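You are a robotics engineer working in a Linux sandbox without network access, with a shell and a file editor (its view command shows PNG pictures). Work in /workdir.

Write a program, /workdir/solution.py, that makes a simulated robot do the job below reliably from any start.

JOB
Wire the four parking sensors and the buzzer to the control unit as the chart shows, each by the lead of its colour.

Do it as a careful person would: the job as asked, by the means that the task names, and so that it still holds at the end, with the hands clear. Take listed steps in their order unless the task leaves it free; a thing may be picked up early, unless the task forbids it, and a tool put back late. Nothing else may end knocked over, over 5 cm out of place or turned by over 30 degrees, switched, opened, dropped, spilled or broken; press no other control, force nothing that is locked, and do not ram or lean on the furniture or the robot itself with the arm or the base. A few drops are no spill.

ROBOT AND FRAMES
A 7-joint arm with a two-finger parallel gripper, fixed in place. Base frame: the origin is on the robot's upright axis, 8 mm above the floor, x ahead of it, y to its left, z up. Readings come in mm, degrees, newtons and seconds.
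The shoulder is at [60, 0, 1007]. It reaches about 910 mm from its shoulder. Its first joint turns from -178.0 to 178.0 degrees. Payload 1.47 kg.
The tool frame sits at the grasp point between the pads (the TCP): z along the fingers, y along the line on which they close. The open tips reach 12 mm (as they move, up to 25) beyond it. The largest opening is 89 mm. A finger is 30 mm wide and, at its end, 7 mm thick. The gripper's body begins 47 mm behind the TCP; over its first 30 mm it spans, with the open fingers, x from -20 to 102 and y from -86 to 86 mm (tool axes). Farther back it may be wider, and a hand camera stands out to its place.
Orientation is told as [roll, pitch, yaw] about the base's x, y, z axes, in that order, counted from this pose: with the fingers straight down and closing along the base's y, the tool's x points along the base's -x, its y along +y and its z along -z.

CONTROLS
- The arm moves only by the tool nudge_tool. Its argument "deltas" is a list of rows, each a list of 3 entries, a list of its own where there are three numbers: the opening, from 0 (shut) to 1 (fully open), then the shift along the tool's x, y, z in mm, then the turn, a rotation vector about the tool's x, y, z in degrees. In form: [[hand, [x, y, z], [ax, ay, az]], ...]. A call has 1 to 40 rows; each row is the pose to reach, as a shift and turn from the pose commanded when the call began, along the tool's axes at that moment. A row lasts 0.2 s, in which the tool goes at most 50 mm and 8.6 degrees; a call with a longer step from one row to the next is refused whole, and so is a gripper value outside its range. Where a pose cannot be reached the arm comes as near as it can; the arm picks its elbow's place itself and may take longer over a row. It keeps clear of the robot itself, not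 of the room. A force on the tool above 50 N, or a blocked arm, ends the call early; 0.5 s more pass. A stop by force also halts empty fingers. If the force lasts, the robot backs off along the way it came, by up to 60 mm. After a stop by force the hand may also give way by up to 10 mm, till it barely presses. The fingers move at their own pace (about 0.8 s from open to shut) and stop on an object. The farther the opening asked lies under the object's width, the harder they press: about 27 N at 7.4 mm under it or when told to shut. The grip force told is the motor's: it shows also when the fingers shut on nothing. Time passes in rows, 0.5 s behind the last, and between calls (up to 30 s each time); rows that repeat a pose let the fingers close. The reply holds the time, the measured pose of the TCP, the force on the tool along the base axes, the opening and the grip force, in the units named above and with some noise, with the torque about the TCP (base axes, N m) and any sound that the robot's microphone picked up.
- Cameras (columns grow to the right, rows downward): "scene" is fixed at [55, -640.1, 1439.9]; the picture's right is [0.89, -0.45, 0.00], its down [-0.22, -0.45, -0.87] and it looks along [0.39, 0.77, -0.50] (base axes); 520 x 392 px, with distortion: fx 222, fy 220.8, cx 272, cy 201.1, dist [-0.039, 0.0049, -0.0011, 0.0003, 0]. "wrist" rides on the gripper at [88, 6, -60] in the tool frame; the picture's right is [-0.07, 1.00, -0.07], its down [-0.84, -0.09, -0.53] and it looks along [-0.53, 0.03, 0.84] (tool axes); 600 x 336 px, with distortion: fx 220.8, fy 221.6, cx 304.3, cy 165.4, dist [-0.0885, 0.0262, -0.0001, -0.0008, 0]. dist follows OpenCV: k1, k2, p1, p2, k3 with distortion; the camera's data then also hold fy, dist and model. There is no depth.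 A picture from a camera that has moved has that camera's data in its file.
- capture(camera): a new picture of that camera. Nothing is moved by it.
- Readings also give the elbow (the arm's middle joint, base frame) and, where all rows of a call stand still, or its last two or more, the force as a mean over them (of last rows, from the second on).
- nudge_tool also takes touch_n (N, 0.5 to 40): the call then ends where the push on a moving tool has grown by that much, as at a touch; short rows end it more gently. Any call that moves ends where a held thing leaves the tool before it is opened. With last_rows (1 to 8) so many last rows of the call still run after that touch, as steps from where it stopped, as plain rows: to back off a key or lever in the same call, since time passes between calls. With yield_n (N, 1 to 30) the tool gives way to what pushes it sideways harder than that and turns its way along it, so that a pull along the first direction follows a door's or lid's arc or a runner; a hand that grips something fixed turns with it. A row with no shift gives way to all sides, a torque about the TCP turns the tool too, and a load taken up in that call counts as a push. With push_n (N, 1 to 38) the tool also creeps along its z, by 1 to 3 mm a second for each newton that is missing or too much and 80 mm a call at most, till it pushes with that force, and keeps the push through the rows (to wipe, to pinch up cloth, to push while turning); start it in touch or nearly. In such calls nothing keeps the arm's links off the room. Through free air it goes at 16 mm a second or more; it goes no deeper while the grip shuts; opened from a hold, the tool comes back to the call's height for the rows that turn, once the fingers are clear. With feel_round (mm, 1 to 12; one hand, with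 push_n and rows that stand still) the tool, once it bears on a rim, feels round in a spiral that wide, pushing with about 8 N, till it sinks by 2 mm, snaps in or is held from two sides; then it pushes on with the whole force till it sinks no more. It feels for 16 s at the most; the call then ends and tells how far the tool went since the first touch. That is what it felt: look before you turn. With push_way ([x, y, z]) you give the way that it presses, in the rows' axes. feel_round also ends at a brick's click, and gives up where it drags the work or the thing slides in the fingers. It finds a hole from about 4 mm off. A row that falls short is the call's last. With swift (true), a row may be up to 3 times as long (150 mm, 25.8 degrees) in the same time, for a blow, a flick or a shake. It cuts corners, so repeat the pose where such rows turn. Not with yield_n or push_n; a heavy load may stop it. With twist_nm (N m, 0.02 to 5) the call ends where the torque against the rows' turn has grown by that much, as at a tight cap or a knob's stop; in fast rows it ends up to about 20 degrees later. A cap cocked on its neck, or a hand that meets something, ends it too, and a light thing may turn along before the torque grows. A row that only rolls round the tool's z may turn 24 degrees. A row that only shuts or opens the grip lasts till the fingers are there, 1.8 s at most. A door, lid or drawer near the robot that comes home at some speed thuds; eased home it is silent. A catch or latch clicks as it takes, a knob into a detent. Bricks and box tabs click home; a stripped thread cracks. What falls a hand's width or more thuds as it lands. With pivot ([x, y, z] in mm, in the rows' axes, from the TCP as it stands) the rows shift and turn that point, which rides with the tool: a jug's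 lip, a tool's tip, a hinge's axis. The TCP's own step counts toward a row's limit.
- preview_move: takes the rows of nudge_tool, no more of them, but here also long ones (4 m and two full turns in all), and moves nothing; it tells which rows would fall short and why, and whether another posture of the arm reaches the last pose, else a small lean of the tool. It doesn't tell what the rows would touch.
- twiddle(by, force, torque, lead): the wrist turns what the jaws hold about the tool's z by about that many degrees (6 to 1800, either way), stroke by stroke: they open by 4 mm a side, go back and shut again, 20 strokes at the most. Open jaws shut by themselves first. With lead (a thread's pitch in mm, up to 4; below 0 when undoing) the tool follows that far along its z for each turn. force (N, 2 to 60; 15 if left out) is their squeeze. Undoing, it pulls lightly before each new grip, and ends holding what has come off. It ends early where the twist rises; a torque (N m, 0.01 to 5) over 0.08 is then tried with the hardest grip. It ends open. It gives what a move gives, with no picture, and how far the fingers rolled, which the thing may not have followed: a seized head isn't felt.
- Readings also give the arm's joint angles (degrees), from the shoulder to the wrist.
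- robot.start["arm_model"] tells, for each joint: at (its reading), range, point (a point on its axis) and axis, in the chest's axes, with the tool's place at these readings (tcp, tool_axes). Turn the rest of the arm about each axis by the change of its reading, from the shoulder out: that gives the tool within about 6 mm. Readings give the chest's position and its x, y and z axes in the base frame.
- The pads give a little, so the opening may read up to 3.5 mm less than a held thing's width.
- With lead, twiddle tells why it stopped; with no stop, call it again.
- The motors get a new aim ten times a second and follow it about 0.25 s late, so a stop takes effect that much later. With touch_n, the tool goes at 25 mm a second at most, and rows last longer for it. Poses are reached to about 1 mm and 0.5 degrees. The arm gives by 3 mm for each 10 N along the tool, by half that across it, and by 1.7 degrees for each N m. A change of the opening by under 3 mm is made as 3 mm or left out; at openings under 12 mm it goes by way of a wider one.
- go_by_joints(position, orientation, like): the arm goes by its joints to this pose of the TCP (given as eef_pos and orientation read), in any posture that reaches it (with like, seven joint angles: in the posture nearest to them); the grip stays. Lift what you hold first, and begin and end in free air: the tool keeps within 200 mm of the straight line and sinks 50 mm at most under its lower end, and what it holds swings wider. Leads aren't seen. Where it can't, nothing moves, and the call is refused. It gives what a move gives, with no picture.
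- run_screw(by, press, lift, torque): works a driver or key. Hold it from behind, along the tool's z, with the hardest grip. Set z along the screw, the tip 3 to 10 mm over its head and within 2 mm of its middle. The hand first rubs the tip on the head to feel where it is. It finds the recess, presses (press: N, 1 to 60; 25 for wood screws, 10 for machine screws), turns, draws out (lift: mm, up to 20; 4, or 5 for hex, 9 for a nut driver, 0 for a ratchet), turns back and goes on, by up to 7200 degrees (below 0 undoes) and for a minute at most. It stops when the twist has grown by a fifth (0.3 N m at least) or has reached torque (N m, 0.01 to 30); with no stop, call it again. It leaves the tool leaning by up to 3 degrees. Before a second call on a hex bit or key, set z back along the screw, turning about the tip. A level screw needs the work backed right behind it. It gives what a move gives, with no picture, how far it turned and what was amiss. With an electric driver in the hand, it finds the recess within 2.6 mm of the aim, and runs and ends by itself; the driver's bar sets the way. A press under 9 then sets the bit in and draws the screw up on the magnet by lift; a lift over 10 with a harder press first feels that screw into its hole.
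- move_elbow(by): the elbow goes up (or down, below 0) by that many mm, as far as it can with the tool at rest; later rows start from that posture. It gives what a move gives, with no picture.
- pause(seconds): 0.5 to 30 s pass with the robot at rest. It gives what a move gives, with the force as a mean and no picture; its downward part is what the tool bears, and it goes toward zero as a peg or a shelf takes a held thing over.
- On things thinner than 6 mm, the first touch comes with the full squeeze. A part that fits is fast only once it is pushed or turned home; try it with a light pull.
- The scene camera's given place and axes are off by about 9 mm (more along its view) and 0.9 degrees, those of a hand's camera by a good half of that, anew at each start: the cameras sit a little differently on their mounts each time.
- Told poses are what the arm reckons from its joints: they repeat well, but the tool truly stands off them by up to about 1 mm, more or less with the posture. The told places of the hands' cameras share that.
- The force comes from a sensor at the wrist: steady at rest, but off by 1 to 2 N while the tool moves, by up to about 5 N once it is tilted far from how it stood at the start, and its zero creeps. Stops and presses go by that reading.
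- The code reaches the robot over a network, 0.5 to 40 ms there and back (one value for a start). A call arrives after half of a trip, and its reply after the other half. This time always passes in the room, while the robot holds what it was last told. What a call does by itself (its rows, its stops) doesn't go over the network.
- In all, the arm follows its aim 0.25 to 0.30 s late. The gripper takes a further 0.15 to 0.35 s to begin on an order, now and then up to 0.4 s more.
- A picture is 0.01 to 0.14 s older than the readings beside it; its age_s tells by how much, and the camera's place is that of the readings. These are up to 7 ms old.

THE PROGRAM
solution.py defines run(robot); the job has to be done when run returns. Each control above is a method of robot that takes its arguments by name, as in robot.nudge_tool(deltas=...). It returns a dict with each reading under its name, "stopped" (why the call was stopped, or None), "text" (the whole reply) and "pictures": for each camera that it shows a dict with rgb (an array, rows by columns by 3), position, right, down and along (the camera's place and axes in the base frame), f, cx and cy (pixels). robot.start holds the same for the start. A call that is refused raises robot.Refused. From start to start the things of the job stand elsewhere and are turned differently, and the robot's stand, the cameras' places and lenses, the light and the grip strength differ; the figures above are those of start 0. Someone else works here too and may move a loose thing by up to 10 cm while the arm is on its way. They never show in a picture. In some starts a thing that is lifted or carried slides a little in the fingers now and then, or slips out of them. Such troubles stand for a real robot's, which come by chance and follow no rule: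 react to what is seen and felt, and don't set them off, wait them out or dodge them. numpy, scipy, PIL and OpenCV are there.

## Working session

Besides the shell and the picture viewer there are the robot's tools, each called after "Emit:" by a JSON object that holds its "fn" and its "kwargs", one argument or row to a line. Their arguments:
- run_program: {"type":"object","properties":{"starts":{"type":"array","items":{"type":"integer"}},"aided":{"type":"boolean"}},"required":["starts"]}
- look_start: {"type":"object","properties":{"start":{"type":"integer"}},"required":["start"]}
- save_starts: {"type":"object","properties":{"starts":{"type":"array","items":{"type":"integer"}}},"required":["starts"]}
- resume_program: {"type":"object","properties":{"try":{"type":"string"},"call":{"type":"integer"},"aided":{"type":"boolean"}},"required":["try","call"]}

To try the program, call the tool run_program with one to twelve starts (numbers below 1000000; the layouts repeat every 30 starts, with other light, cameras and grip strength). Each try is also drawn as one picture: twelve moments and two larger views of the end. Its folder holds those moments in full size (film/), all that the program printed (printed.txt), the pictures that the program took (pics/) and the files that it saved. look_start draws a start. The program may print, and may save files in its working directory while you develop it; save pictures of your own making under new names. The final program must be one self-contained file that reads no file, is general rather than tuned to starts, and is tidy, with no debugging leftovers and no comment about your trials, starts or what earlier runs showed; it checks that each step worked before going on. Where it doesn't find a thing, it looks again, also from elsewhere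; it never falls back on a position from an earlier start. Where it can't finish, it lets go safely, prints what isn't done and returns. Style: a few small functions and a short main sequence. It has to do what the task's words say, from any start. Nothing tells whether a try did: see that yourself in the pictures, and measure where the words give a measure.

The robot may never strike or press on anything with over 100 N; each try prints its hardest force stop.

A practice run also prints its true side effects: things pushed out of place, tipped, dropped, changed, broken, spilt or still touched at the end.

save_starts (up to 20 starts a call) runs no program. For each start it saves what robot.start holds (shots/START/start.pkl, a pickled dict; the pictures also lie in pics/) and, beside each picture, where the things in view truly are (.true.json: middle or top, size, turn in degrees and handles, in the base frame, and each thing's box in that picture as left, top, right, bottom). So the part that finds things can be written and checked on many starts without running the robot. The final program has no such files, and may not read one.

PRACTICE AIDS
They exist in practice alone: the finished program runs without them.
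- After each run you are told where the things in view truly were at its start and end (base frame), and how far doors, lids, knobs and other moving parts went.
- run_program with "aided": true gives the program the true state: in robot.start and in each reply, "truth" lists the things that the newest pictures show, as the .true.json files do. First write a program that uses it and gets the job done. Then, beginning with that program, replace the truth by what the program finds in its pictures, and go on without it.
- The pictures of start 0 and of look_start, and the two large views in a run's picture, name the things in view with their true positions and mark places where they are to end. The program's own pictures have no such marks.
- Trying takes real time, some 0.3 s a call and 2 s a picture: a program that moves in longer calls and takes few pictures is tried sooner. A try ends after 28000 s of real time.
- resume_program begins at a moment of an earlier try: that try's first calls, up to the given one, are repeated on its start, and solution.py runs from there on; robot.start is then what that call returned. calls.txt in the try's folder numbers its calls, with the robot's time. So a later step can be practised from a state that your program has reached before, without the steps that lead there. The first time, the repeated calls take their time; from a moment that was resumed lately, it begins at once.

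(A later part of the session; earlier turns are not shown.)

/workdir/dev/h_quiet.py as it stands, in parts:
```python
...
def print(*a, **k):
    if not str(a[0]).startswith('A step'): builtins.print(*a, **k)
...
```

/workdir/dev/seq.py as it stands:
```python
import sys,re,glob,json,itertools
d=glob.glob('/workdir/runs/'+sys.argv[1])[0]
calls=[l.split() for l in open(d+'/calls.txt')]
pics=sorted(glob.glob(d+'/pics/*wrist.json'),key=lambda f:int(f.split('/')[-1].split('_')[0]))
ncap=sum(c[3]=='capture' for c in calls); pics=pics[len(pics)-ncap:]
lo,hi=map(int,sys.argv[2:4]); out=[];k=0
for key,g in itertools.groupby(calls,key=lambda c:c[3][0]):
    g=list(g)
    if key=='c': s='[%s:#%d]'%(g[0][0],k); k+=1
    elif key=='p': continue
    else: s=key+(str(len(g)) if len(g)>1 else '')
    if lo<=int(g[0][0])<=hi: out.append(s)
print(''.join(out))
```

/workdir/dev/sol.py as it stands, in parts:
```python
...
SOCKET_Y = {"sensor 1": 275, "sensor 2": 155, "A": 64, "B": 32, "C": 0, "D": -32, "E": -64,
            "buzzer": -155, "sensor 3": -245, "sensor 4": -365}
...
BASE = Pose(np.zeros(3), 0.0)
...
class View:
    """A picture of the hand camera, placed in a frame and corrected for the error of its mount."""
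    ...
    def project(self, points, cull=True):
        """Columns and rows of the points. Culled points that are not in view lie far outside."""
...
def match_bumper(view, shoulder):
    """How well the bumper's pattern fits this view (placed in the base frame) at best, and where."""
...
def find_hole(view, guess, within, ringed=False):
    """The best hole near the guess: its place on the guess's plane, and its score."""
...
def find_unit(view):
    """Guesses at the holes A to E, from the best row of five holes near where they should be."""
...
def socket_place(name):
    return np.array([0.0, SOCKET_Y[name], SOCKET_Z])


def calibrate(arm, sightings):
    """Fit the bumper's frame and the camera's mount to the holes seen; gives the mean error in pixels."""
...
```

```bash
cd /workdir; cat parts/00_head.py parts/10_view.py parts/20_arm.py
```

```text
"""Wire the four parking sensors and the buzzer to the control unit as the chart shows.

Lengths are in mm, angles in degrees, forces in N. Once the bumper is found, all places are in
its frame: the origin lies on the table under socket C, x points into the sockets, z up.
"""
import itertools
from collections import defaultdict
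from functools import cache, cached_property, partial
from typing import NamedTuple

import cv2
import numpy as np
from scipy import ndimage
from scipy.optimize import approx_fprime, least_squares, linear_sum_assignment
from scipy.spatial import ConvexHull
from scipy.spatial.transform import Rotation

# The bumper: the places of its sockets along their row, its rough height, and the table's near edge.
SOCKET_Y = {"sensor 1": 275, "sensor 2": 155, "A": 64, "B": 32, "C": 0, "D": -32, "E": -64,
            "buzzer": -155, "sensor 3": -245, "sensor 4": -365}
SOCKET_Z = 45.0
BENCH_HEIGHT, TABLE_EDGE = 740.0, -323.0

# The coloured leads: hue, and the saturation at their edges. The fifth lead is white.
TINTS = {"red": (-1, 0.46), "yellow": (46, 0.50), "green": (123, 0.26), "blue": (-137, 0.39)}

# A plug, from the middle of its body: half its length and width, and the tip of its pin. The cord's length.
BODY, HALF_PLUG, PIN = 14.0, 7.5, 23.0
CORD = 540.0

# How far the finger tips reach beyond the grasp point.
TIP = 25.0

# The fingers' openings: the widest, for travel, to take a cord, to push on a plug's back.
FULL_OPENING, RESTING, PINCH, ASTRIDE = 89.0, 17.0, 13.0, 10.0

# The height at which plugs are carried, and the longest push into a socket.
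CARRY_HEIGHT, STROKE = 70.0, 19.0

# Heights over the grasp point, and how far the hand stands out beyond the pads there.
HAND_PROFILE = (-TIP, -6, 18, 26, 30, 34, 38, 41, 56), (8, 12, 19, 26, 33, 40, 47, 52, 52)

# The arm's links.
UPPER_ARM, UPPER_ARM_SLANT = 297.7, np.radians(10.16)
FOREARM, FOREARM_SLANT = 351.2, np.radians(12.75)
WRIST_OFFSET, HAND_LENGTH = 76.0, 246.7

MOST_GOES = 60

X, Y, Z = np.eye(3)
FINGERS_DOWN = np.diag([-1.0, 1.0, -1.0])


class Trouble(Exception):
    """A step did not work."""


# ---------------------------------------------------------------- geometry

def turn(order, angles):
    """The rotation about the named fixed axes, one after the other."""
    axes = np.eye(3)
    for name, angle in zip(order, np.radians(np.atleast_1d(angles))):
        axes = cv2.Rodrigues(angle * np.eye(3)["xyz".index(name)])[0] @ axes
    return axes


def wrap(angle):
    return (angle + 180.0) % 360.0 - 180.0


def heading(vector):
    return np.degrees(np.arctan2(vector[..., 1], vector[..., 0]))


def grid(xs, ys, zs):
    """All points with these coordinates; a coordinate given as one number adds no dimension."""
    points = np.stack(np.meshgrid(xs, ys, zs, indexing="ij"), -1).astype(float)
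    return points.reshape([len(c) for c in (xs, ys, zs) if np.ndim(c)] + [3])


def cloud(xs, ys, zs):
    return grid(xs, ys, zs).reshape(-1, 3)


def cheapest(options):
    """The (cost, choice) of least cost."""
    return min(options, key=lambda option: option[0], default=(np.inf, None))


class Pose(NamedTuple):
    """A place and a facing direction (yaw), raised by tilt and then rolled about the level facing."""
    p: np.ndarray
    yaw: float
    tilt: float = 0.0
    roll: float = 0.0

    @property
    def axes(self):
        return turn("yxz", [-self.tilt, self.roll, self.yaw])

    def at(self, local):
        return self.p + np.asarray(local, float) @ self.axes.T

    def local(self, points):
        return (points - self.p) @ self.axes

    def moved(self, shift):
        return self._replace(p=self.p + shift)

    def reversed(self):
        return Pose(self.p, self.yaw + 180, -self.tilt, -self.roll)

    def placing(self, local, point):
        """The same orientation, moved so that the local point lies at the given point."""
        return self.moved(point - self.at(local))


class Hold(NamedTuple):
    """A way to take a lead: the hand's pose, its opening before and after, and the plug's pose in the hand."""
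    hand: Pose
    opening: float
    width: float
    grip: Pose


class End(NamedTuple):
    """A lead's loose end: its spot on the table, close views of it, and its plug's pose if that shows."""
    colour: str
    spot: np.ndarray
    views: list
    plug: Pose


# The robot's own frame; points all over the table; the plane of the chart behind the bumper.
BASE = Pose(np.zeros(3), 0.0)
TABLE = grid(range(-340, 10), range(-450, 380), 0)
EASEL = Pose(np.array([180.0, -68.0, 331.0]), 0.0, -18.0)


# ---------------------------------------------------------------- pictures

def tint_masks(rgb):
    """For each lead colour, how much each pixel has it (0 to 1). The background of rgb is about 1."""
    hue = heading(rgb @ np.array([[1, 0], [-0.5, 0.866], [-0.5, -0.866]]))
    saturation = np.ptp(rgb, axis=-1) / np.maximum(rgb.max(axis=-1), 0.5)
    return {colour: (0.75 * saturation / edge - 0.25).clip(0, 1) * ((28 - abs(wrap(hue - own))) / 10).clip(0, 1)
            for colour, (own, edge) in TINTS.items()}


class View:
    """A picture of the hand camera, placed in a frame and corrected for the error of its mount."""

    def __init__(self, picture, frame, mount, screens=()):
        self.picture = picture
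        self.screens = screens
        axes = frame.axes.T @ np.array([picture[k] for k in ("right", "down", "along")], float).T
        self.p = frame.local(np.array(picture["position"], float)) + axes @ mount[:3]
        self.axes = axes @ turn("xyz", mount[3:])

    @cached_property
    def grey(self):
        return self.picture["rgb"].mean(axis=2, dtype=np.float32)

    @cached_property
    def masks(self):
        """For each lead, and for any of them, how surely a pixel shows it."""
        rgb = cv2.GaussianBlur(self.picture["rgb"].astype(np.float32), (0, 0), 0.6)
        table = self.colours(cloud(range(-320, -10, 10), range(-450, 451, 10), 0))
        lit = table[table.sum(axis=1) > 0.5 * np.nanpercentile(table.sum(axis=1), 80)]
        dull, table = np.percentile(lit, [20, 50], axis=0)
        masks = tint_masks(rgb / table)
        sheen = cv2.medianBlur(self.grey.astype(np.uint8), 71) / table.mean()
        sheen = sheen.clip(min(0.85, dull.mean() / table.mean()), 1.45)
        masks["white"] = (2 * (rgb / table).min(axis=2) / sheen - 2.3).clip(0, 1)
        masks["any"] = sum(masks.values()).clip(0, 1)
        return masks

    @cached_property
    def hidden(self):
        """Not a number where a screen (the corners of a known thing) is in the way, zero elsewhere."""
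        image = np.zeros_like(self.grey)
        for corners in self.screens:
            if self.project(corners).max() > 0:
                cv2.fillConvexPoly(image, cv2.convexHull(self.project(corners, cull=False).astype(np.int32)), np.nan)
        return image

    def unscreened(self, colour):
        """The colour's mask, with not a number where a screen or another lead may be in the way."""
        others = ndimage.maximum_filter(self.masks["any"] - self.masks[colour], 3) > 0.4
        return np.where(others & (self.masks[colour] < 0.5), np.nan, self.masks[colour] + self.hidden)

    def project(self, points, cull=True):
        """Columns and rows of the points. Culled points that are not in view lie far outside."""
        q = (points - self.p) @ self.axes
        depth = np.maximum(q[..., 2], 1.0)
        x, y = q[..., 0] / depth, q[..., 1] / depth
        k1, k2, p1, p2, k3 = self.picture["dist"]
        r2 = np.minimum(x * x + y * y, 3.5)
        gain = 1 + r2 * (k1 + r2 * (k2 + r2 * k3))
        u = x * gain + 2 * p1 * x * y + p2 * (r2 + 2 * x * x)
        v = y * gain + 2 * p2 * x * y + p1 * (r2 + 2 * y * y)
        pixels = np.stack([u * self.picture["f"] + self.picture["cx"],
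                           v * self.picture["fy"] + self.picture["cy"]], -1)
        return np.where((cull & ((q[..., 2] < 1) | (r2 == 3.5)))[..., None], -1000.0, pixels)

    def sample(self, image, points):
        """What a one-channel image of this view holds at the points; not a number outside it."""
        pixels = self.project(points)
        return ndimage.map_coordinates(image, [pixels[..., 1], pixels[..., 0]], order=1, cval=np.nan)

    def colours(self, points):
        rgb = self.picture["rgb"].astype(np.float32)
        return np.stack([self.sample(rgb[..., channel], points) for channel in range(3)], -1)


def presence(views, colour, points, behind_leads=False):
    """How surely the points have that colour in all views that see them. Half of the views must."""
    seen = np.array([view.sample(view.unscreened(colour) if behind_leads else view.masks[colour] + view.hidden, points)
                     for view in views])
    return np.where(np.isfinite(seen).mean(axis=0) >= 0.5, np.fmin.reduce(seen), 0)


# ---------------------------------------------------------------- the arm

def over(value, limit):
    return np.maximum(value - limit, 0.0)


def corner(a, b, opposite):
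    """The angle (radians) between the sides a and b of a triangle."""
    return np.arccos(np.clip((a * a + b * b - opposite ** 2) / (2 * a * b), -1, 1))


def between(start, goal, step):
    """Poses from start to goal, no farther apart than a row may go."""
    swing = wrap(np.subtract(goal[1:], start[1:]))
    count = int(max(np.linalg.norm(goal.p - start.p) / step, np.abs(swing).sum() / 7.5)) + 1
    return [Pose(start.p + (goal.p - start.p) * part, *(start[1:] + swing * part))
            for part in np.arange(1, count + 1) / count]


class Arm:
    """The robot, with the sockets it has plugged and the holds it has tried.

    A hand pose faces away from the hand camera, with the fingers along its -z.
    """

    def __init__(self, robot):
        self.robot = robot
        self.state = robot.start
        self.frame = BASE
        self.mount = np.zeros(6)
        self.opening = FULL_OPENING
        self.plugged = set()
        self.tried = []
        self.dice = np.random.default_rng(0)
        self.camera = self.pose.local(np.array(robot.start["pictures"]["wrist"]["position"]))

    def in_frame(self, p, axes):
        pitch, roll, yaw = Rotation.from_matrix(self.frame.axes.T @ axes).as_euler("yxz", degrees=True)
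        return Pose(self.frame.local(p), yaw, -pitch, roll)

    @property
    def pose(self):
        return self.in_frame(np.array(self.state["eef_pos"]), turn("xyz", self.state["orientation"]))

    @property
    def force(self):
        return np.array(self.state.get("mean force", self.state["wrist_force"])) @ self.frame.axes

    @property
    def unplugged(self):
        return [socket for socket in SOCKET_Y if socket not in self.plugged]

    @property
    def shoulder(self):
        start = self.robot.start
        return self.frame.local(np.add(start["chest position"], start["arm_model"]["point"][0]))

    def posture(self, pose):
        """The joint angles for this pose with the elbow upright, and the wrist's distance from the shoulder."""
        axes = pose.axes
        up = axes[:, 2]
        side = flange = pose.p + HAND_LENGTH * up - self.shoulder
        for _ in range(6):
            wrist = flange - WRIST_OFFSET * side / np.linalg.norm(side)
            stretch = np.linalg.norm(wrist)
            rise = np.arcsin(wrist[2] / stretch)
            dip = corner(FOREARM, stretch, UPPER_ARM) + FOREARM_SLANT - rise
            ahead = wrist[:2] / np.linalg.norm(wrist[:2])
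            forearm = np.r_[ahead * np.cos(dip), -np.sin(dip)]
            side = forearm - (forearm @ up) * up
        lean = np.pi / 2 - rise - corner(UPPER_ARM, stretch, FOREARM) - UPPER_ARM_SLANT
        level, hinge = np.array([-ahead[1], ahead[0], 0]), np.cross(up, forearm)
        twist = np.arctan2(np.cross(level, hinge) @ forearm, level @ hinge)
        middle = np.degrees([lean, 0, dip + np.pi / 2 - lean, twist, np.arccos(-forearm @ up)])
        return np.r_[wrap(heading(wrist) + self.frame.yaw), middle, heading(-side @ axes)], stretch

    def pose_at(self, joints):
        model = self.robot.start["arm_model"]
        p, axes = np.array(model["tcp"], float), np.array(model["tool_axes"], float).T @ FINGERS_DOWN
        for k in reversed(range(7)):
            axis = np.array(model["axis"][k]) / np.linalg.norm(model["axis"][k])
            swing = Rotation.from_rotvec(axis * (joints[k] - model["at"][k]), degrees=True).as_matrix()
            p, axes = model["point"][k] + swing @ (p - model["point"][k]), swing @ axes
        return self.in_frame(p + self.robot.start["chest position"], axes)

    def strain(self, pose):
        """Zero for an easy pose; about 10 at a joint's end or where the wrist is straight."""
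        joints, stretch = self.posture(pose)
        twist, bend, spin = np.abs(joints[4:])
        return sum(np.square([over(stretch, 590) / 16, over(280, stretch) / 20, over(-30, joints[1]) / 5,
                              over(twist, 70) / 15, over(24, bend) / 6, over(spin, 152) / 7]))

    def intrusion(self, pose, opening, floor=0.0):
        """How far the hand at this pose reaches into the room kept for table, bumper, chart and seated plugs."""
        heights, sides = np.add(HAND_PROFILE, [[0], [opening / 2]])
        x, y, z = pose.at(np.vstack([
            *(cloud([-15, 15], [-side, side], height) for height, side in zip(heights, sides)),
            cloud([-25, 25], [-60, 60], 85), cloud([-108, -75], [-18, 18], [44, 80]), cloud(60, [-25, 25], [82, 130]),
            cloud([-45, 45], [-45, 45], [130, 200, 280])])).T
        limit = np.interp(z, [136, 140, 450], [16, 40, 110]) - 0.4 * over(abs(y + 45), 350)
        sockets = z < np.where(abs(y + 48) < 165, 84, 62)
        depths = [over(x, np.where(sockets, np.minimum(limit, -2), limit)).max(), over(floor, z).max()]
        for name in self.plugged:
            x, y, z = pose.local(socket_place(name) + cloud([-28, -14], [-HALF_PLUG, HALF_PLUG], HALF_PLUG)).T
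            depths.append(np.min([18 - abs(x), np.interp(z, heights, sides) - abs(y), z + TIP], axis=0).max())
        return max(depths)

    def follow(self, poses, **limits):
        """Go through the poses; False if a force stopped the arm."""
        for first in range(0, len(poses), 40):
            here, part, spring = self.pose, poses[first:first + 40], np.linalg.norm(self.force) / 200
            tool = here.axes @ FINGERS_DOWN
            rows = [[self.opening / FULL_OPENING, ((pose.p - here.p) @ tool).tolist(),
                     Rotation.from_matrix(tool.T @ pose.axes @ FINGERS_DOWN).as_rotvec(degrees=True).tolist()]
                    for pose in part]
            self.state = self.robot.nudge_tool(deltas=rows, **limits)
            if self.state["stopped"]:
                return False
            skew = np.abs(self.pose.axes - part[-1].axes).max() - spring
            if np.linalg.norm(self.pose.p - part[-1].p) > 25 or skew > 0.09:
                raise Trouble("the arm falls short of a pose")
        return True

    def move(self, *goals, step=36.0, **limits):
        """Go in straight lines through the goals; False if a force stopped the arm."""
        poses = [pose for a, b in itertools.pairwise([self.pose, *goals]) for pose in between(a, b, step)]
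        return self.follow(poses + poses[-1:], **limits)

    def reach(self, *goals, **limits):
        if not self.move(*goals, **limits):
            raise Trouble(self.state["stopped"])

    def shift(self, way, **limits):
        return self.move(self.pose.moved(way), **limits)

    def settle(self, goal, step=36.0):
        """Feel the way to a pose, going on after a light touch."""
        for _ in range(3):
            if np.linalg.norm(self.pose.p - goal.p) > 0.8:
                self.move(goal, step=step, touch_n=6)
        if np.linalg.norm(self.pose.p - goal.p) > 3.5:
            raise Trouble("something is in the hand's way")

    def grip(self, opening):
        """Drive the fingers to this opening; gives the opening they came to."""
        self.opening = opening
        self.follow([self.pose] * 2)
        return self.state["opening"]

    def joint_way(self, goal):
        return [self.pose_at(joints) for joints in np.linspace(self.state["joint angles"], self.posture(goal)[0], 25)]

    def swing(self, goal):
        """Go to a pose by the joints; False if the robot finds no way there."""
        angles = Rotation.from_matrix(self.frame.axes @ goal.axes).as_euler("xyz", degrees=True)
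        try:
            self.state = self.robot.go_by_joints(position=self.frame.at(goal.p).tolist(), orientation=angles.tolist(),
                                                 like=self.posture(goal)[0].clip(-172, 172).tolist())
        except self.robot.Refused as refusal:
            note("REFUSED", refusal)
            return False
        if self.state["stopped"]:
            raise Trouble(self.state["stopped"])
        return True

    def travel(self, goal):
        """Take the empty hand to a pose: up, across by the joints where that way is clear, and down."""
        for height in range(110, 500, 50):
            start, end = (pose.moved(over(height, pose.p[2]) * Z - over(pose.p[0], 20 - height / 2) * X)
                          for pose in (self.pose, goal))
            if np.linalg.norm(start.p - self.pose.p) > 5:
                self.reach(start)
            way = self.joint_way(end)
            if all(self.intrusion(pose, self.opening, floor=55) == 0 for pose in way):
                break
        else:
            way = [end]
        if not self.swing(end):
            self.reach(*way)
        if np.linalg.norm(end.p - goal.p) > 1:
            self.reach(goal)

    def look(self):
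        self.robot.pause(seconds=0.5)
        picture = self.robot.capture(camera="wrist")["pictures"]["wrist"]
        plugs = [socket_place(name) + cloud([-38, 2], [-11, 11], [-11, 11]) for name in self.plugged]
        return View(picture, self.frame, self.mount, plugs + finger_corners(self.pose, self.state["opening"]))

    def viewpoint(self, target, eye, facing, leeway):
        """The easiest pose that has the camera at eye and the target in view, if possible with this facing."""
        way = np.subtract(target, eye) / np.linalg.norm(np.subtract(target, eye))
        options = []
        for yaw, slant in itertools.product(range(0, 360, 15), (14, 22, 30)):
            ahead, left, up = way @ turn("z", yaw)
            pose = Pose(np.zeros(3), yaw, np.degrees(np.arcsin(ahead)) - slant, np.degrees(np.arctan2(left, -up)))
            pose = pose.placing(self.camera, eye)
            spin = abs(self.posture(pose)[0][6] - self.state["joint angles"][6])
            astray = (wrap(yaw - facing) ** 2 + 4 * (slant - 22) ** 2) / leeway ** 2
            options.append((self.strain(pose) + self.intrusion(pose, self.opening, floor=70) + spin / 150 + astray
                            + abs(slant - 22) / 16 + np.hypot(pose.roll, pose.tilt) / 40, pose))
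        return cheapest(options)[1]

    def look_at(self, target, eye, facing=0, leeway=50):
        self.travel(self.viewpoint(target, eye, facing, leeway))
        return self.look()


def finger_corners(pose, opening):
    """For each finger, points that enclose it."""
    side = opening / 2
    corners = np.vstack([cloud([-16, 16], [side - 1, side + 9], -TIP - 1),
                         cloud([-19, 19], [side - 2, side + 50], 47)])
    return [pose.at(corners * [1, sign, 1]) for sign in (-1, 1)]
```

```bash
cd /workdir; cat parts/30_bumper.py parts/35_holes.py; cat dev/h_survey.py dev/h_log.py dev/h_quiet.py build.sh; ls runs/039_start306/pics | head -30; cat dev/shp.py
```

```text
# ---------------------------------------------------------------- the bumper and its sockets

def bumper_pattern():
    """Points on the bumper's light parts (unit, sensors, labels) and on the black round them."""
    sensors = np.array([y for name, y in SOCKET_Y.items() if name.startswith("sensor")])
    beside = np.add.outer(sensors, [-38, 38]).ravel()
    light = np.vstack([cloud(0, range(-70, 71, 28), [30, 52]), cloud([4, 10], sensors, 54),
                       cloud(45, sensors, [83, 89]), cloud(-25, range(-380, 300, 130), 0)])
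    dark = np.vstack([cloud(0, SOCKET_Y["buzzer"], [20, 45]), cloud(45, beside, [20, 86]),
                      cloud(45, range(-360, 300, 90), 116)])
    return np.vstack([light, dark]), np.r_[np.ones(len(light)), np.zeros(len(dark))]


def correlation(values, pattern):
    """Correlation of each row of values with the pattern; it shrinks as more values are missing."""
    seen = ~np.isnan(values)
    count = np.maximum(seen.sum(-1, keepdims=True), 1)
    values = np.nan_to_num(values)
    a = (values - values.sum(-1, keepdims=True) / count) * seen
    b = (pattern - (pattern * seen).sum(-1, keepdims=True) / count) * seen
    spread = ((a * a).sum(-1) + 0.02 * len(pattern)) * pattern.var() * len(pattern)
    return (a * b).sum(-1) / np.sqrt(spread)


def match_bumper(view, shoulder):
    """How well the bumper's pattern fits this view (placed in the base frame) at best, and where."""
    points, pattern = bumper_pattern()
    cell, half = 4, 1400
    span = np.arange(-half, half, cell)
    heights, layer = np.unique(points[:, 2], return_inverse=True)
    image = np.log(cv2.GaussianBlur(view.grey, (0, 0), 2) + 8)
    maps = np.stack([view.sample(image, grid(span, span, BENCH_HEIGHT + z)) for z in heights], -1)

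    def best(centres, yaw):
        cells = np.rint((centres[:, None] + points @ turn("z", yaw).T + half) / cell).astype(int)
        scores = correlation(maps[cells[..., 0], cells[..., 1], layer], pattern)
        return scores.max(), Pose(centres[scores.argmax()], yaw)

    centres = cloud(span[::2], span[::2], BENCH_HEIGHT)[np.isfinite(maps[::2, ::2]).any(-1).ravel()]
    centres = centres[np.abs(np.linalg.norm((centres - shoulder)[:, :2], axis=1) - 620) < 240]
    fits = []
    for yaw in np.arange(-180, 180, 2.0):
        near = centres[np.abs(wrap(heading(centres - shoulder) - yaw)) < 60]
        if len(near):
            around = best(near, yaw)[1].p + cloud(range(-6, 7, 2), range(-6, 7, 2), 0)
            fits += [best(around, yaw + more) for more in (-0.67, 0.0, 0.67)]
    return max(fits, key=lambda fit: fit[0], default=(0.0, None))



def hole_scores(view, centre, half_y, half_z, ringed=False):
    """Places on the upright plane round centre, and how much each looks like a hole. Unseen ones may be one."""
    cell, margin = 0.5, 11
    places = centre + grid(0, *(np.arange(-half / cell - margin, half / cell + margin + 1) * cell
                                for half in (half_y, half_z)))
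    radius = np.hypot(*np.mgrid[-margin:margin + 1, -margin:margin + 1]) * cell
    pattern = np.exp(-((radius - 3.2) / 1.1) ** 2) if ringed else np.tanh((radius - 2.6) / 1.2)
    face = view.sample(np.log(view.grey + 12), places)
    scores = cv2.matchTemplate(np.nan_to_num(face), pattern.astype(np.float32), cv2.TM_CCOEFF_NORMED)
    inner = np.s_[margin:-margin, margin:-margin]
    return places[inner], np.where(ndimage.minimum_filter(np.isfinite(face), 2 * margin + 1)[inner], scores, 0.55)


def find_hole(view, guess, within, ringed=False):
    """The best hole near the guess: its place on the guess's plane, and its score."""
    places, scores = hole_scores(view, guess, within + 2, within + 2, ringed)
    i, j = np.unravel_index(scores[4:-4, 4:-4].argmax(), np.subtract(scores.shape, 8))
    peak = np.s_[i:i + 9, j:j + 9]
    weights = over(scores[peak], scores[i + 4, j + 4] - 0.15)
    return np.average(places[peak].reshape(-1, 3), axis=0, weights=weights.ravel()), scores[i + 4, j + 4]


def find_unit(view):
    """Guesses at the holes A to E, from the best row of five holes near where they should be."""
    fits = []
    for x in range(-48, 49, 6):
        places, scores = hole_scores(view, np.array([x, 0, SOCKET_Z]), 130, 70)
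        scores = ndimage.gaussian_filter(ndimage.maximum_filter(scores, (5, 11)), 2)
        row = np.array([scores[first:len(scores) - 256 + first] for first in range(0, 257, 64)])
        row = row.mean(axis=0) + row.min(axis=0)
        fits.append((row.max(), places[128:].reshape(-1, 3)[row.argmax()]))
    middle = max(fits, key=lambda fit: fit[0])[1]
    return {name: middle + SOCKET_Y[name] * Y for name in "ABCDE"}


def socket_place(name):
    return np.array([0.0, SOCKET_Y[name], SOCKET_Z])


def calibrate(arm, sightings):
    """Fit the bumper's frame and the camera's mount to the holes seen; gives the mean error in pixels."""
    def placed(values):
        return Pose(arm.frame.p + values[:3], arm.frame.yaw + values[3]), values[4:]

    def errors(values):
        pixels = [View(picture, *placed(values)).project(place) - pixel for picture, place, pixel in sightings]
        return np.r_[np.ravel(pixels), values[4:] / [10, 10, 12, 1.2, 1.2, 1.2]]

    fit = least_squares(errors, np.r_[np.full(4, 0.5), arm.mount], loss="soft_l1", f_scale=0.8)
    arm.frame, arm.mount = placed(fit.x)
    return np.abs(fit.fun[:-6]).mean()


def spot_bumper(arm):
    """Look round for the bumper and take its rough frame."""
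    arm.frame, arm.mount, best = BASE, np.zeros(6), (0.0, None)
    shoulder, lookout = arm.shoulder, [370, 0, 95]
    ahead, side = heading(arm.pose.p - shoulder), np.sign(arm.state["joint angles"][6])
    if arm.pose.p[2] < shoulder[2] - 40:
        arm.reach(arm.pose._replace(p=Pose(shoulder, ahead).at(lookout)))
    for swing, enough in ((0, 0.75), (-50, 0.75), (50, 0.6), (-100, 0.6), (100, 0.6)):
        bearing = ahead + swing * np.sign(ahead)
        if arm.swing(Pose(Pose(shoulder, bearing).at(lookout), bearing + 22 * side, 8)):
            best = max(best, match_bumper(arm.look(), shoulder), key=lambda fit: fit[0])
        if best[0] > enough:
            break
    if best[0] < 0.5:
        raise Trouble("the bumper is not in sight")
    arm.frame = best[1]
    front = arm.look_at([0, -45, SOCKET_Z], [-250, -45, 420])
    match, frame = match_bumper(View(front.picture, BASE, arm.mount), shoulder)
    note("bumper", best[0], match)
    if match < 0.6:
        raise Trouble("the bumper is not where it seemed")
    arm.frame = frame


def measure_bumper(arm):
    """Sight the sockets from several sides. That fixes the bumper's frame and the camera's mount."""
    sightings = []
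    for y, eye, facing in ((0, [-175, 0, 200], 0), (0, [-140, 110, 170], -60), (0, [-150, -30, 220], 180),
                           (0, [-140, -110, 170], 60), (-285, [-160, -270, 170], 0), (195, [-160, 180, 170], 0)):
        view = arm.look_at([0, y, SOCKET_Z], eye + arm.dice.uniform(-12, 12, 3), facing)
        near = {name: socket_place(name) for name in SOCKET_Y if abs(SOCKET_Y[name] - y) <= 130}
        holes = {name: find_hole(view, guess, 6 if y else 11, name == "buzzer")
                 for name, guess in (near if len(sightings) > 7 else find_unit(view)).items()}
        sightings += [(view.picture, socket_place(name), view.project(place))
                      for name, (place, score) in holes.items() if score > 0.75]
        if len(sightings) < 5 or calibrate(arm, sightings) > 1.0:
            raise Trouble("the sockets can't be made out")



import pickle

def run(robot):
    arm = Arm(robot); log = []; out = open('log.txt', 'w')
    cap = robot.capture
    def look():
        r = robot.capture(camera='wrist')
        log.append(dict(pic=r['pictures']['wrist'], truth=r.get('truth'), frame=(arm.frame.p, arm.frame.yaw), state={k: v for k, v in arm.state.items() if k not in ('truth', 'pictures')}, tag=tag))
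        p = arm.pose
        print(tag, p.p.round(), np.round(p[1:]), 'pred', np.round(arm.posture(p)[0]), round(arm.strain(p), 1), arm.state['joint angles'], file=out, flush=True)
        return View(r['pictures']['wrist'], arm.frame, arm.mount)
    arm.look = look
    az0 = heading(arm.pose.p - arm.shoulder); side = np.sign(arm.state['joint angles'][6])
    best = (0, None); tag = 'sweep'
    for d in (0, -50 * np.sign(az0), 50 * np.sign(az0)):
        p = Pose(arm.shoulder * [1, 1, 0], az0 + d).at([370, 0, 1100])
        arm.move(Pose(p, az0 + d + 18 * side, 8))
        m = match_bumper(arm.look(), arm.shoulder)
        best = max(best, m, key=lambda m: m[0])
        if best[0] > 0.75: break
    arm.frame = best[1]; tag = 'front'
    v = arm.look_at([0, -45, 45], [-250, -45, 420], range(-30, 31, 10))
    arm.frame = Pose(np.zeros(3), 0.)
    m = match_bumper(View(v.picture, arm.frame, arm.mount), arm.shoulder)
    arm.frame = m[1]
    print(round(best[0], 2), round(m[0], 2), arm.shoulder.round())
    def go(t, target, eye, yaws=range(0, 360, 15)):
        nonlocal tag
        tag = t
        try: arm.look_at(target, eye, yaws)
        except (Trouble, robot.Refused) as e: print(t, eye, e); print(t, e, file=out)
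    go('chart', [150, -40, 270], [-200, -40, 480], range(-40, 41, 10))
    go('chart', [150, -40, 270], [-170, 40, 400], range(-40, 41, 10))
    go('sock', [0, 0, 45], [-170, 0, 190], range(-40, 41, 10))
    go('sock', [0, 215, 45], [-160, 190, 170], range(-40, 41, 10))
    go('sock', [0, 0, 45], [-140, 110, 170], range(-70, -39, 10))
    go('over', [-150, 0, 0], [-150, 0, 430], range(160, 201, 10))
    plugs = [arm.frame.local(np.array(t['centre'])) for t in log[-1]['truth'] if 'plug' in t['name']]
    near = sorted(plugs, key=lambda p: sorted(np.linalg.norm(np.array(plugs) - p, axis=1))[1])[0]
    white = [arm.frame.local(np.array(t['centre'])) for t in log[-1]['truth'] if 'white plug' in t['name']]
    for c in [near] + white[:1]:
        c = c * [1, 1, 0]
        for e in ([20, 70, 200], [20, -70, 200], [-85, 0, 200]):
            go('scan', c, c + e)
    go('sock', [0, -30, 45], [-150, -30, 220], range(150, 211, 10))
    go('sock', [0, 0, 45], [-140, -110, 170], range(40, 71, 10))
    go('sock', [0, -305, 45], [-160, -280, 170], range(-40, 41, 10))
    pickle.dump(log, open('log.pkl', 'wb'))

import pickle, traceback, time, resource
cv2.setNumThreads(1)
_out = open('log.txt', 'w'); _log = []; _arm = None; _t0 = time.time(); _n = {}
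def _f(a):
    if isinstance(a, Pose): return '<%s %s>' % (_f(a.p), _f(np.array(a[1:], float)))
    if isinstance(a, np.ndarray): return '[' + ' '.join('%.1f' % x for x in a.ravel()) + ']'
    if isinstance(a, (float, np.floating)): return '%.2f' % a
    if isinstance(a, (list, tuple)): return '(' + ' '.join(map(_f, a)) + ')'
    return str(a)
def note(*a):
    _n[a[0]] = _n.get(a[0], 0) + 1
    print('%4.0f #%d c%d' % (_arm.state['clock'], len(_log) - 1, _calls[0]), *map(_f, a), file=_out, flush=True)
    if _log: _log[-1]['notes'].append([tuple(x) if isinstance(x, Pose) else x if isinstance(x, (str, float, int, np.ndarray, np.floating)) else _f(x) for x in a])
_calls = [0]
class _Spy:
    def __init__(s, r): s.r = r; s.start = r.start; s.Refused = r.Refused; s.truth = None; s.f = open('moves.txt', 'w')
    def __getattr__(s, k):
        def call(**kw):
            _calls[0] += 1
            r = getattr(s.r, k)(**kw)
            if k == 'capture': s.truth = r.get('truth')
            elif 'eef_pos' in r:
                print('c%d' % _calls[0], k[:5], len(kw.get('deltas', [])), '%.0f' % r['clock'], _f(_arm.in_frame(np.array(r['eef_pos']), turn('xyz', r['orientation']))), _f(np.array(r['wrist_force']) @ _arm.frame.axes), r['opening'], np.round(r['joint angles']).astype(int), r.get('heard', ''), (r['stopped'] or '')[:70], 'SHORT' * ('out of reach' in r['text']), file=s.f, flush=True)
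                if r.get('heard') not in (None, 'snap'): note('HEARD', r['heard'])
            return r
        return call
_init, _look, _run = Arm.__init__, Arm.look, run
def _init2(s, robot):
    global _arm
    _arm = s; _init(s, robot)
def _flush():
    if _log:
        with open('log.pkl', 'ab') as f: pickle.dump(_log[-1], f)
        _log[-1] = dict(notes=[])
def _look2(s):
    v = _look(s)
    _flush()
    _log.append(dict(pic=v.picture, truth=s.robot.truth, cal=(s.frame.p, s.frame.yaw, s.mount), state={k: x for k, x in s.state.items() if k not in ('truth', 'pictures')}, notes=[], call=_calls[0], plugged=set(s.plugged), start=None if _log else s.robot.start))
    return v
Arm.__init__, Arm.look = _init2, _look2
def run(robot):
    try: _run(_Spy(robot))
    except Exception: print(traceback.format_exc()[-300:])
    _flush()
    print('clock', round(_arm.state['clock']), {k: v for k, v in _n.items() if k.isupper() or k in ('pinch', 'lay')}, round(time.time() - _t0), 's', round(time.process_time()), 'cpu', resource.getrusage(0).ru_maxrss // 1000, 'MB')

_plug_in = plug_in
def plug_in(arm, grip, socket):
    state = arm.state; arm.look()
    hand = arm.pose; plug = Pose(hand.at(grip.p), hand.yaw, hand.tilt + grip.tilt, hand.roll)
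    near = [(np.linalg.norm(arm.frame.local(np.array(t['centre'])) - plug.p), t) for t in _things(arm.robot.truth) if 'centre' in t and 'plug' in t['name']]
    t = cheapest(near)[1]
    note('inhand', grip, plug.local(arm.frame.local(np.array(t['centre']))) if t else '', t and 90 - t['tilt'])
    return _plug_in(arm, grip, socket)
def _things(t):
    return t or []

import builtins
def print(*a, **k):
    if not str(a[0]).startswith('A step'): builtins.print(*a, **k)
plug_in = _plug_in
#!/bin/bash
cd /workdir
cat parts/*.py > dev/sol.py
cat dev/sol.py "$@" > solution.py
python3 -m py_compile solution.py
000_scene.json
000_scene.png
000_wrist.json
000_wrist.png
004_wrist.json
004_wrist.png
008_wrist.json
008_wrist.png
011_wrist.json
011_wrist.png
015_wrist.json
015_wrist.png
018_wrist.json
018_wrist.png
022_wrist.json
022_wrist.png
025_wrist.json
025_wrist.png
033_wrist.json
033_wrist.png
037_wrist.json
037_wrist.png
041_wrist.json
041_wrist.png
044_wrist.json
044_wrist.png
049_wrist.json
049_wrist.png
054_wrist.json
054_wrist.png
import sys,glob; from util import *
d=glob.glob('/workdir/runs/'+sys.argv[1])[0]; sc=float(sys.argv[3])
ncap=sum(l.split()[3]=='capture' for l in open(d+'/calls.txt'))
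pics=sorted(glob.glob(d+'/pics/*wrist.png'),key=lambda f:int(f.split('/')[-1].split('_')[0])); pics=pics[len(pics)-ncap:]
ims=[]
for k in map(int,sys.argv[4:]):
    im=cv2.resize(u8(cv2.imread(pics[k]).astype(float),.8),None,fx=sc,fy=sc,interpolation=cv2.INTER_AREA if sc<1 else cv2.INTER_CUBIC); cv2.putText(im,str(k),(4,14),0,.5,(0,255,255)); ims.append(im)
sheet('/workdir/v/a.png',ims,int(sys.argv[2]))
```

```bash
cd /workdir/dev; python3 seq.py '039_start306' 0 60; python3 shp.py '039_start306' 3 0.6 0 1 2 3 4 5 6 7 8 9 10 11
```

```text
ng[4:#0]g[7:#1]g[10:#2]g[13:#3]g[16:#4]g[19:#5]g[22:#6]n2gn[28:#7]g[31:#8]g[34:#9]g[37:#10]gn[41:#11]ng[45:#12]gn[49:#13]ngn11
```

View /workdir/v/a.png

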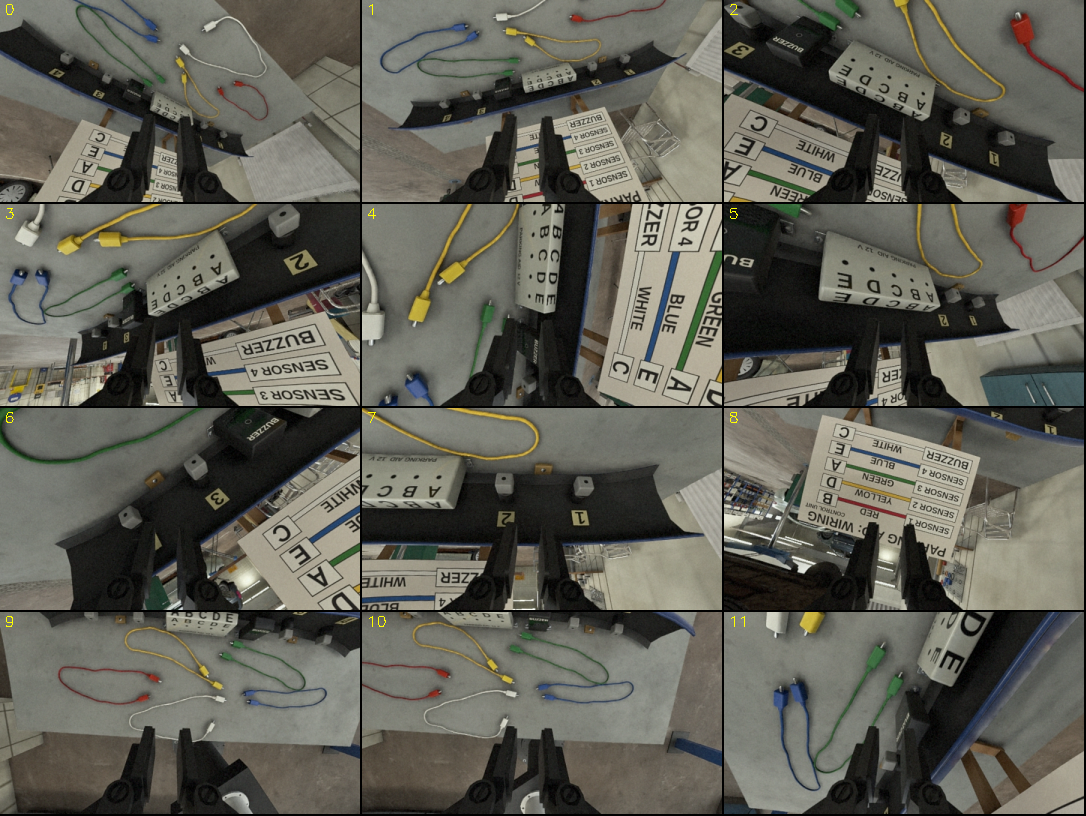

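```bash
cd /workdir/dev; python3 shp.py '039_start306' 1 2 8; cp ../v/a.png ../v/b.png;  python3 seq.py '039_start324' 0 80; python3 shp.py '039_start324' 3 0.6 0 1 2 3 4 5 6 7 8 9 10 11
```

```text
ng[4:#0]g[7:#1]g[10:#2]g[13:#3]g[16:#4]g[19:#5]g[22:#6]n2gn[28:#7]g[31:#8]gn[35:#9]ng[39:#10]g[42:#11]gn[46:#12]ng[50:#13]gn[54:#14]n2gn11g[71:#15]g[74:#16]g[77:#17]g[80:#18]
```

View /workdir/v/b.png

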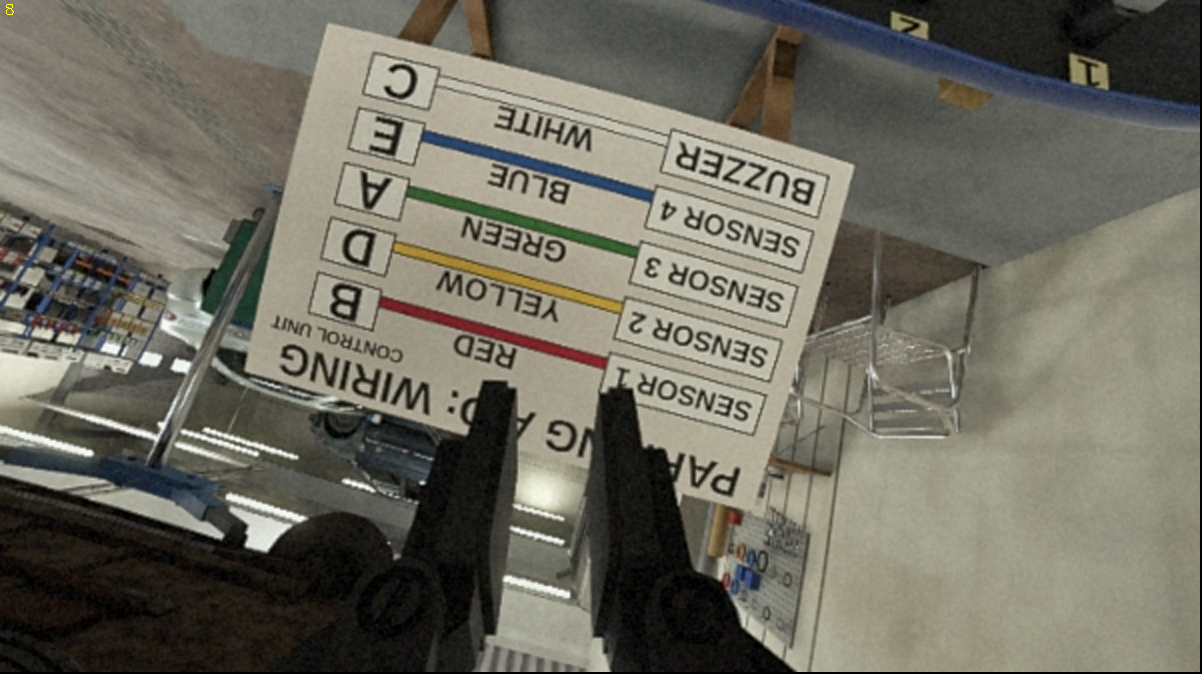

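View /workdir/v/a.png

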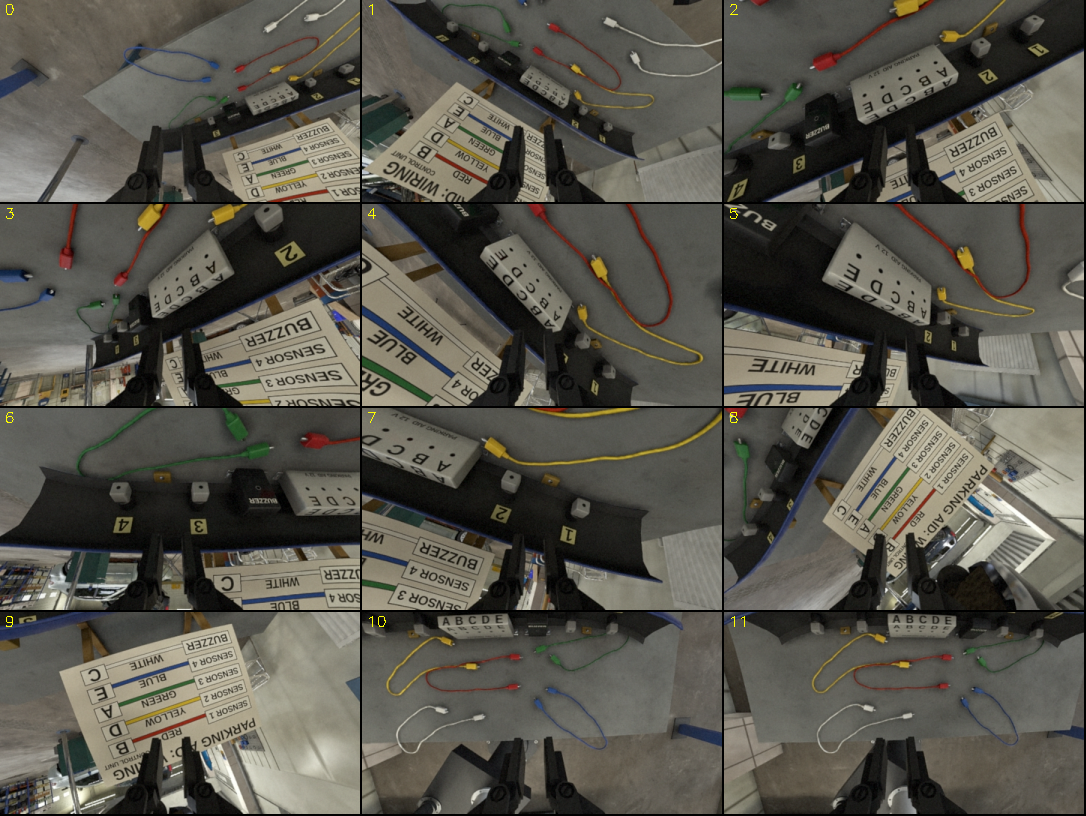

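```bash
cd /workdir/dev; cat util.py | head -60; cat ../runs/039_start324/pics/008_wrist.json; head -80 ../runs/039_start324/calls.txt | cut -c1-260; cat ../runs/039_start324/printed.txt | head -20; ls ../runs/039_start324
```

```text
import json, pickle, glob, time, cv2, numpy as np
def pic(path):
    path = path[:-4] if path.endswith('.png') else path
    d = json.load(open(path + '.json')); d['rgb'] = cv2.imread(path + '.png')[..., ::-1].copy(); return d
def sheet(out, ims, cols):
    h = max(i.shape[0] for i in ims); w = max(i.shape[1] for i in ims)
    ims = [cv2.copyMakeBorder(i if i.ndim == 3 else cv2.cvtColor(i, cv2.COLOR_GRAY2BGR), 0, h - i.shape[0] + 2, 0, w - i.shape[1] + 2, 0) for i in ims]
    while len(ims) % cols: ims.append(np.zeros_like(ims[0]))
    cv2.imwrite(out, np.vstack([np.hstack(ims[i:i + cols]) for i in range(0, len(ims), cols)]))
def logs(pat='/workdir/runs/0[01][09]_start*/log.pkl'):
    fs = sorted(glob.glob(pat), key=lambda f: int(f.split('start')[1].split('/')[0]))
    return {int(f.split('start')[1].split('/')[0]): pickle.load(open(f, 'rb')) for f in fs}
def u8(a, g=0.7):
    return (255 * (np.nan_to_num(a).clip(0, 255) / 255.) ** g).astype(np.uint8)
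def mkview(e, cal):
    import sol
    f = sol.Pose(*cal[:2]); st = e['state']
    pitch, roll, yaw = sol.Rotation.from_matrix(f.axes.T @ sol.turn('xyz', st['orientation'])).as_euler('yxz', degrees=True)
    hand = sol.Pose(f.local(np.array(st['eef_pos'])), yaw, -pitch, roll)
    v = sol.View(e['pic'], f, cal[2], sol.finger_corners(hand, st['opening']) + [sol.socket_place(n) + sol.cloud([-38, 2], [-11, 11], [-11, 11]) for n in e.get('plugged', ())]); v.hand = hand; v.frame = f
    return v

def load(p):
    f=open(p,'rb'); L=[]
    try:
        while True: L.append(pickle.load(f))
    except Exception: pass
    return L[0] if L and isinstance(L[0],list) else L
{"position": [377.1, 138.3, 1160.3], "right": [-0.8989, 0.3555, -0.2561], "down": [0.1405, 0.7875, 0.6001], "along": [0.415, 0.5035, -0.7578], "f": 218.5, "cx": 304.8, "cy": 167.2, "fy": 218.3, "dist": [-0.1021, 0.0235, -0.0002, -0.0025, 0], "model": "radial", "age_s": 0.047}1 1.7 s nudge_tool
2 4.4 s go_by_joints
3 5.4 s pause
4 5.4 s capture
5 9.2 s go_by_joints
6 10.2 s pause
7 10.2 s capture
8 14.0 s go_by_joints
9 15.0 s pause
10 15.0 s capture
11 20.7 s go_by_joints
12 21.7 s pause
13 21.7 s capture
14 27.7 s go_by_joints
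15 28.7 s pause
16 28.7 s capture
17 31.3 s go_by_joints
18 32.3 s pause
19 32.3 s capture
20 34.3 s go_by_joints
21 35.3 s pause
22 35.3 s capture
23 36.5 s nudge_tool
24 37.6 s nudge_tool
25 43.5 s go_by_joints
26 44.6 s nudge_tool
27 45.6 s pause
28 45.6 s capture
29 52.6 s go_by_joints
30 53.6 s pause
31 53.6 s capture
32 55.2 s go_by_joints
33 56.1 s nudge_tool
34 57.1 s pause
35 57.1 s capture
36 58.1 s nudge_tool
37 62.4 s go_by_joints
38 63.4 s pause
39 63.4 s capture
40 65.1 s go_by_joints
41 66.1 s pause
42 66.1 s capture
43 69.3 s go_by_joints
44 70.3 s nudge_tool
45 71.3 s pause
46 71.3 s capture
47 72.3 s nudge_tool
48 74.3 s go_by_joints
49 75.3 s pause
50 75.3 s capture
51 77.1 s go_by_joints
52 78.0 s nudge_tool
53 79.0 s pause
54 79.0 s capture
55 83.8 s nudge_tool
56 85.1 s nudge_tool
57 86.8 s go_by_joints
58 88.1 s nudge_tool
59 89.4 s nudge_tool
60 91.6 s nudge_tool
61 92.5 s nudge_tool
62 94.0 s nudge_tool
63 95.0 s nudge_tool
64 96.0 s nudge_tool
65 97.2 s nudge_tool
66 100.8 s nudge_tool
67 102.2 s nudge_tool
68 113.4 s nudge_tool
69 116.1 s go_by_joints
70 117.1 s pause
71 117.2 s capture
72 118.8 s go_by_joints
73 119.8 s pause
74 119.8 s capture
75 122.2 s go_by_joints
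76 123.2 s pause
77 123.2 s capture
78 125.1 s go_by_joints
79 126.1 s pause
80 126.1 s capture
A step did not work: something is in the hand's way
A step did not work: something is in the hand's way
A step did not work: something is in the hand's way
A step did not work: the plug does not lie as it seemed
A step did not work: something is in the hand's way
A step did not work: something is in the hand's way
A step did not work: something is in the hand's way
A step did not work: something is in the hand's way
A step did not work: the plug does not lie as it seemed
A step did not work: something is in the hand's way
A step did not work: something is in the hand's way
A step did not work: something is in the hand's way
A step did not work: something is in the hand's way
A step did not work: something is in the hand's way
A step did not work: something is in the hand's way
A step did not work: something is in the hand's way
A step did not work: something is in the hand's way
A step did not work: stopped in row 1: the held thing left the tool; the commanded pose is now the measured one
A step did not work: something is in the hand's way
A step did not work: something is in the hand's way
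calls.txt
film
film.png
pics
printed.txt
solution.py
```

```bash
cd /workdir/dev; cat > t48.py <<'EOF'
import sys; from util import *
import sol; from sol import *
sol.note=lambda *a: print(*a)
d=glob.glob('/workdir/runs/'+sys.argv[1])[0]
ncap=sum(l.split()[3]=='capture' for l in open(d+'/calls.txt'))
pics=sorted(glob.glob(d+'/pics/*wrist.png'),key=lambda f:int(f.split('/')[-1].split('_')[0])); pics=[pic(p) for p in pics[len(pics)-ncap:][:12]]
class A: pass
arm=A(); arm.mount=np.zeros(6); sh=np.array([60,0,1007.])
m,arm.frame=match_bumper(View(pics[1],BASE,arm.mount),sh); print(m,arm.frame)
sight=[]
for p,y in zip(pics[2:8],(0,0,0,0,-285,195)):
    view=View(p,arm.frame,arm.mount)
    near = {name: socket_place(name) for name in SOCKET_Y if abs(SOCKET_Y[name] - y) <= 130}
    holes = {name: find_hole(view, guess, 6 if y else 11, name == "buzzer") for name, guess in (near if len(sight) > 7 else find_unit(view)).items()}
    print({n:((pl-socket_place(n)).round(1).tolist(),round(float(s),2)) for n,(pl,s) in holes.items()})
    sight += [(view.picture, socket_place(name), view.project(place)) for name, (place, score) in holes.items() if score > 0.75]
    print(round(calibrate(arm,sight),2),arm.frame.p.round(1),round(arm.frame.yaw,2),arm.mount.round(2))
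EOF
python3 t48.py 039_start324
```

```text
0.7813948843494966 Pose(p=array([544., 318., 740.]), yaw=np.float64(39.33), tilt=0.0, roll=0.0)
{'A': ([-6.0, -0.3, 9.2], 0.99), 'B': ([-6.0, 0.1, 8.7], 0.99), 'C': ([-6.0, 0.3, 8.2], 0.99), 'D': ([-6.0, 0.4, 7.8], 0.99), 'E': ([-6.0, 0.2, 7.2], 0.99)}
0.02 [539.5 314.7 747.8] 38.34 [ 0.   -0.   -0.   -0.01 -0.02 -0.03]
{'A': ([0.0, 5.4, -0.4], 0.99), 'B': ([0.0, 5.3, -0.5], 0.99), 'C': ([0.0, 5.4, -0.5], 0.99), 'D': ([0.0, 5.6, -0.5], 0.99), 'E': ([0.0, 6.1, -0.6], 0.99)}
0.06 [544.4 322.  744.8] 38.66 [ 2.73 -0.42  8.33 -0.21  0.07 -0.2 ]
{'A': ([0.0, 5.1, -5.1], 0.99), 'B': ([0.0, 4.4, -5.1], 0.99), 'C': ([0.0, 3.6, -5.2], 0.99), 'D': ([0.0, 3.1, -5.2], 0.99), 'E': ([0.0, 2.6, -5.2], 0.99)}
0.07 [543.6 320.6 740.7] 38.66 [ 0.63 -3.77  9.37 -0.13  0.   -0.23]
{'A': ([0.0, 0.3, 0.3], 0.98), 'B': ([0.0, 0.4, 0.3], 0.99), 'C': ([0.0, 0.5, 0.3], 0.99), 'D': ([0.0, 0.6, 0.3], 0.99), 'E': ([0.0, 0.7, 0.2], 0.99)}
0.11 [543.2 320.5 741.1] 38.58 [ 0.37 -4.41  8.68 -0.34  0.09 -0.18]
{'buzzer': ([0.0, -1.6, 1.1], 0.85), 'sensor 3': ([0.0, -1.1, 1.0], 0.99), 'sensor 4': ([0.0, 0.3, 1.1], 0.99)}
0.15 [543.3 320.5 741.1] 38.83 [-0.13 -4.49  8.46 -0.36  0.26 -0.31]
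{'sensor 1': ([0.0, 1.2, -0.8], 0.99), 'sensor 2': ([0.0, 0.1, -0.8], 0.99)}
0.18 [543.3 320.5 741. ] 38.91 [-0.26 -4.28  8.72 -0.29  0.29 -0.33]
```

Emit:
{"fn": "save_starts", "kwargs": {
  "starts": [324,306]
}}

```text
shots/324: start.pkl, pics/000_scene.true.json, pics/000_wrist.true.json
shots/306: start.pkl, pics/000_scene.true.json, pics/000_wrist.true.json
```

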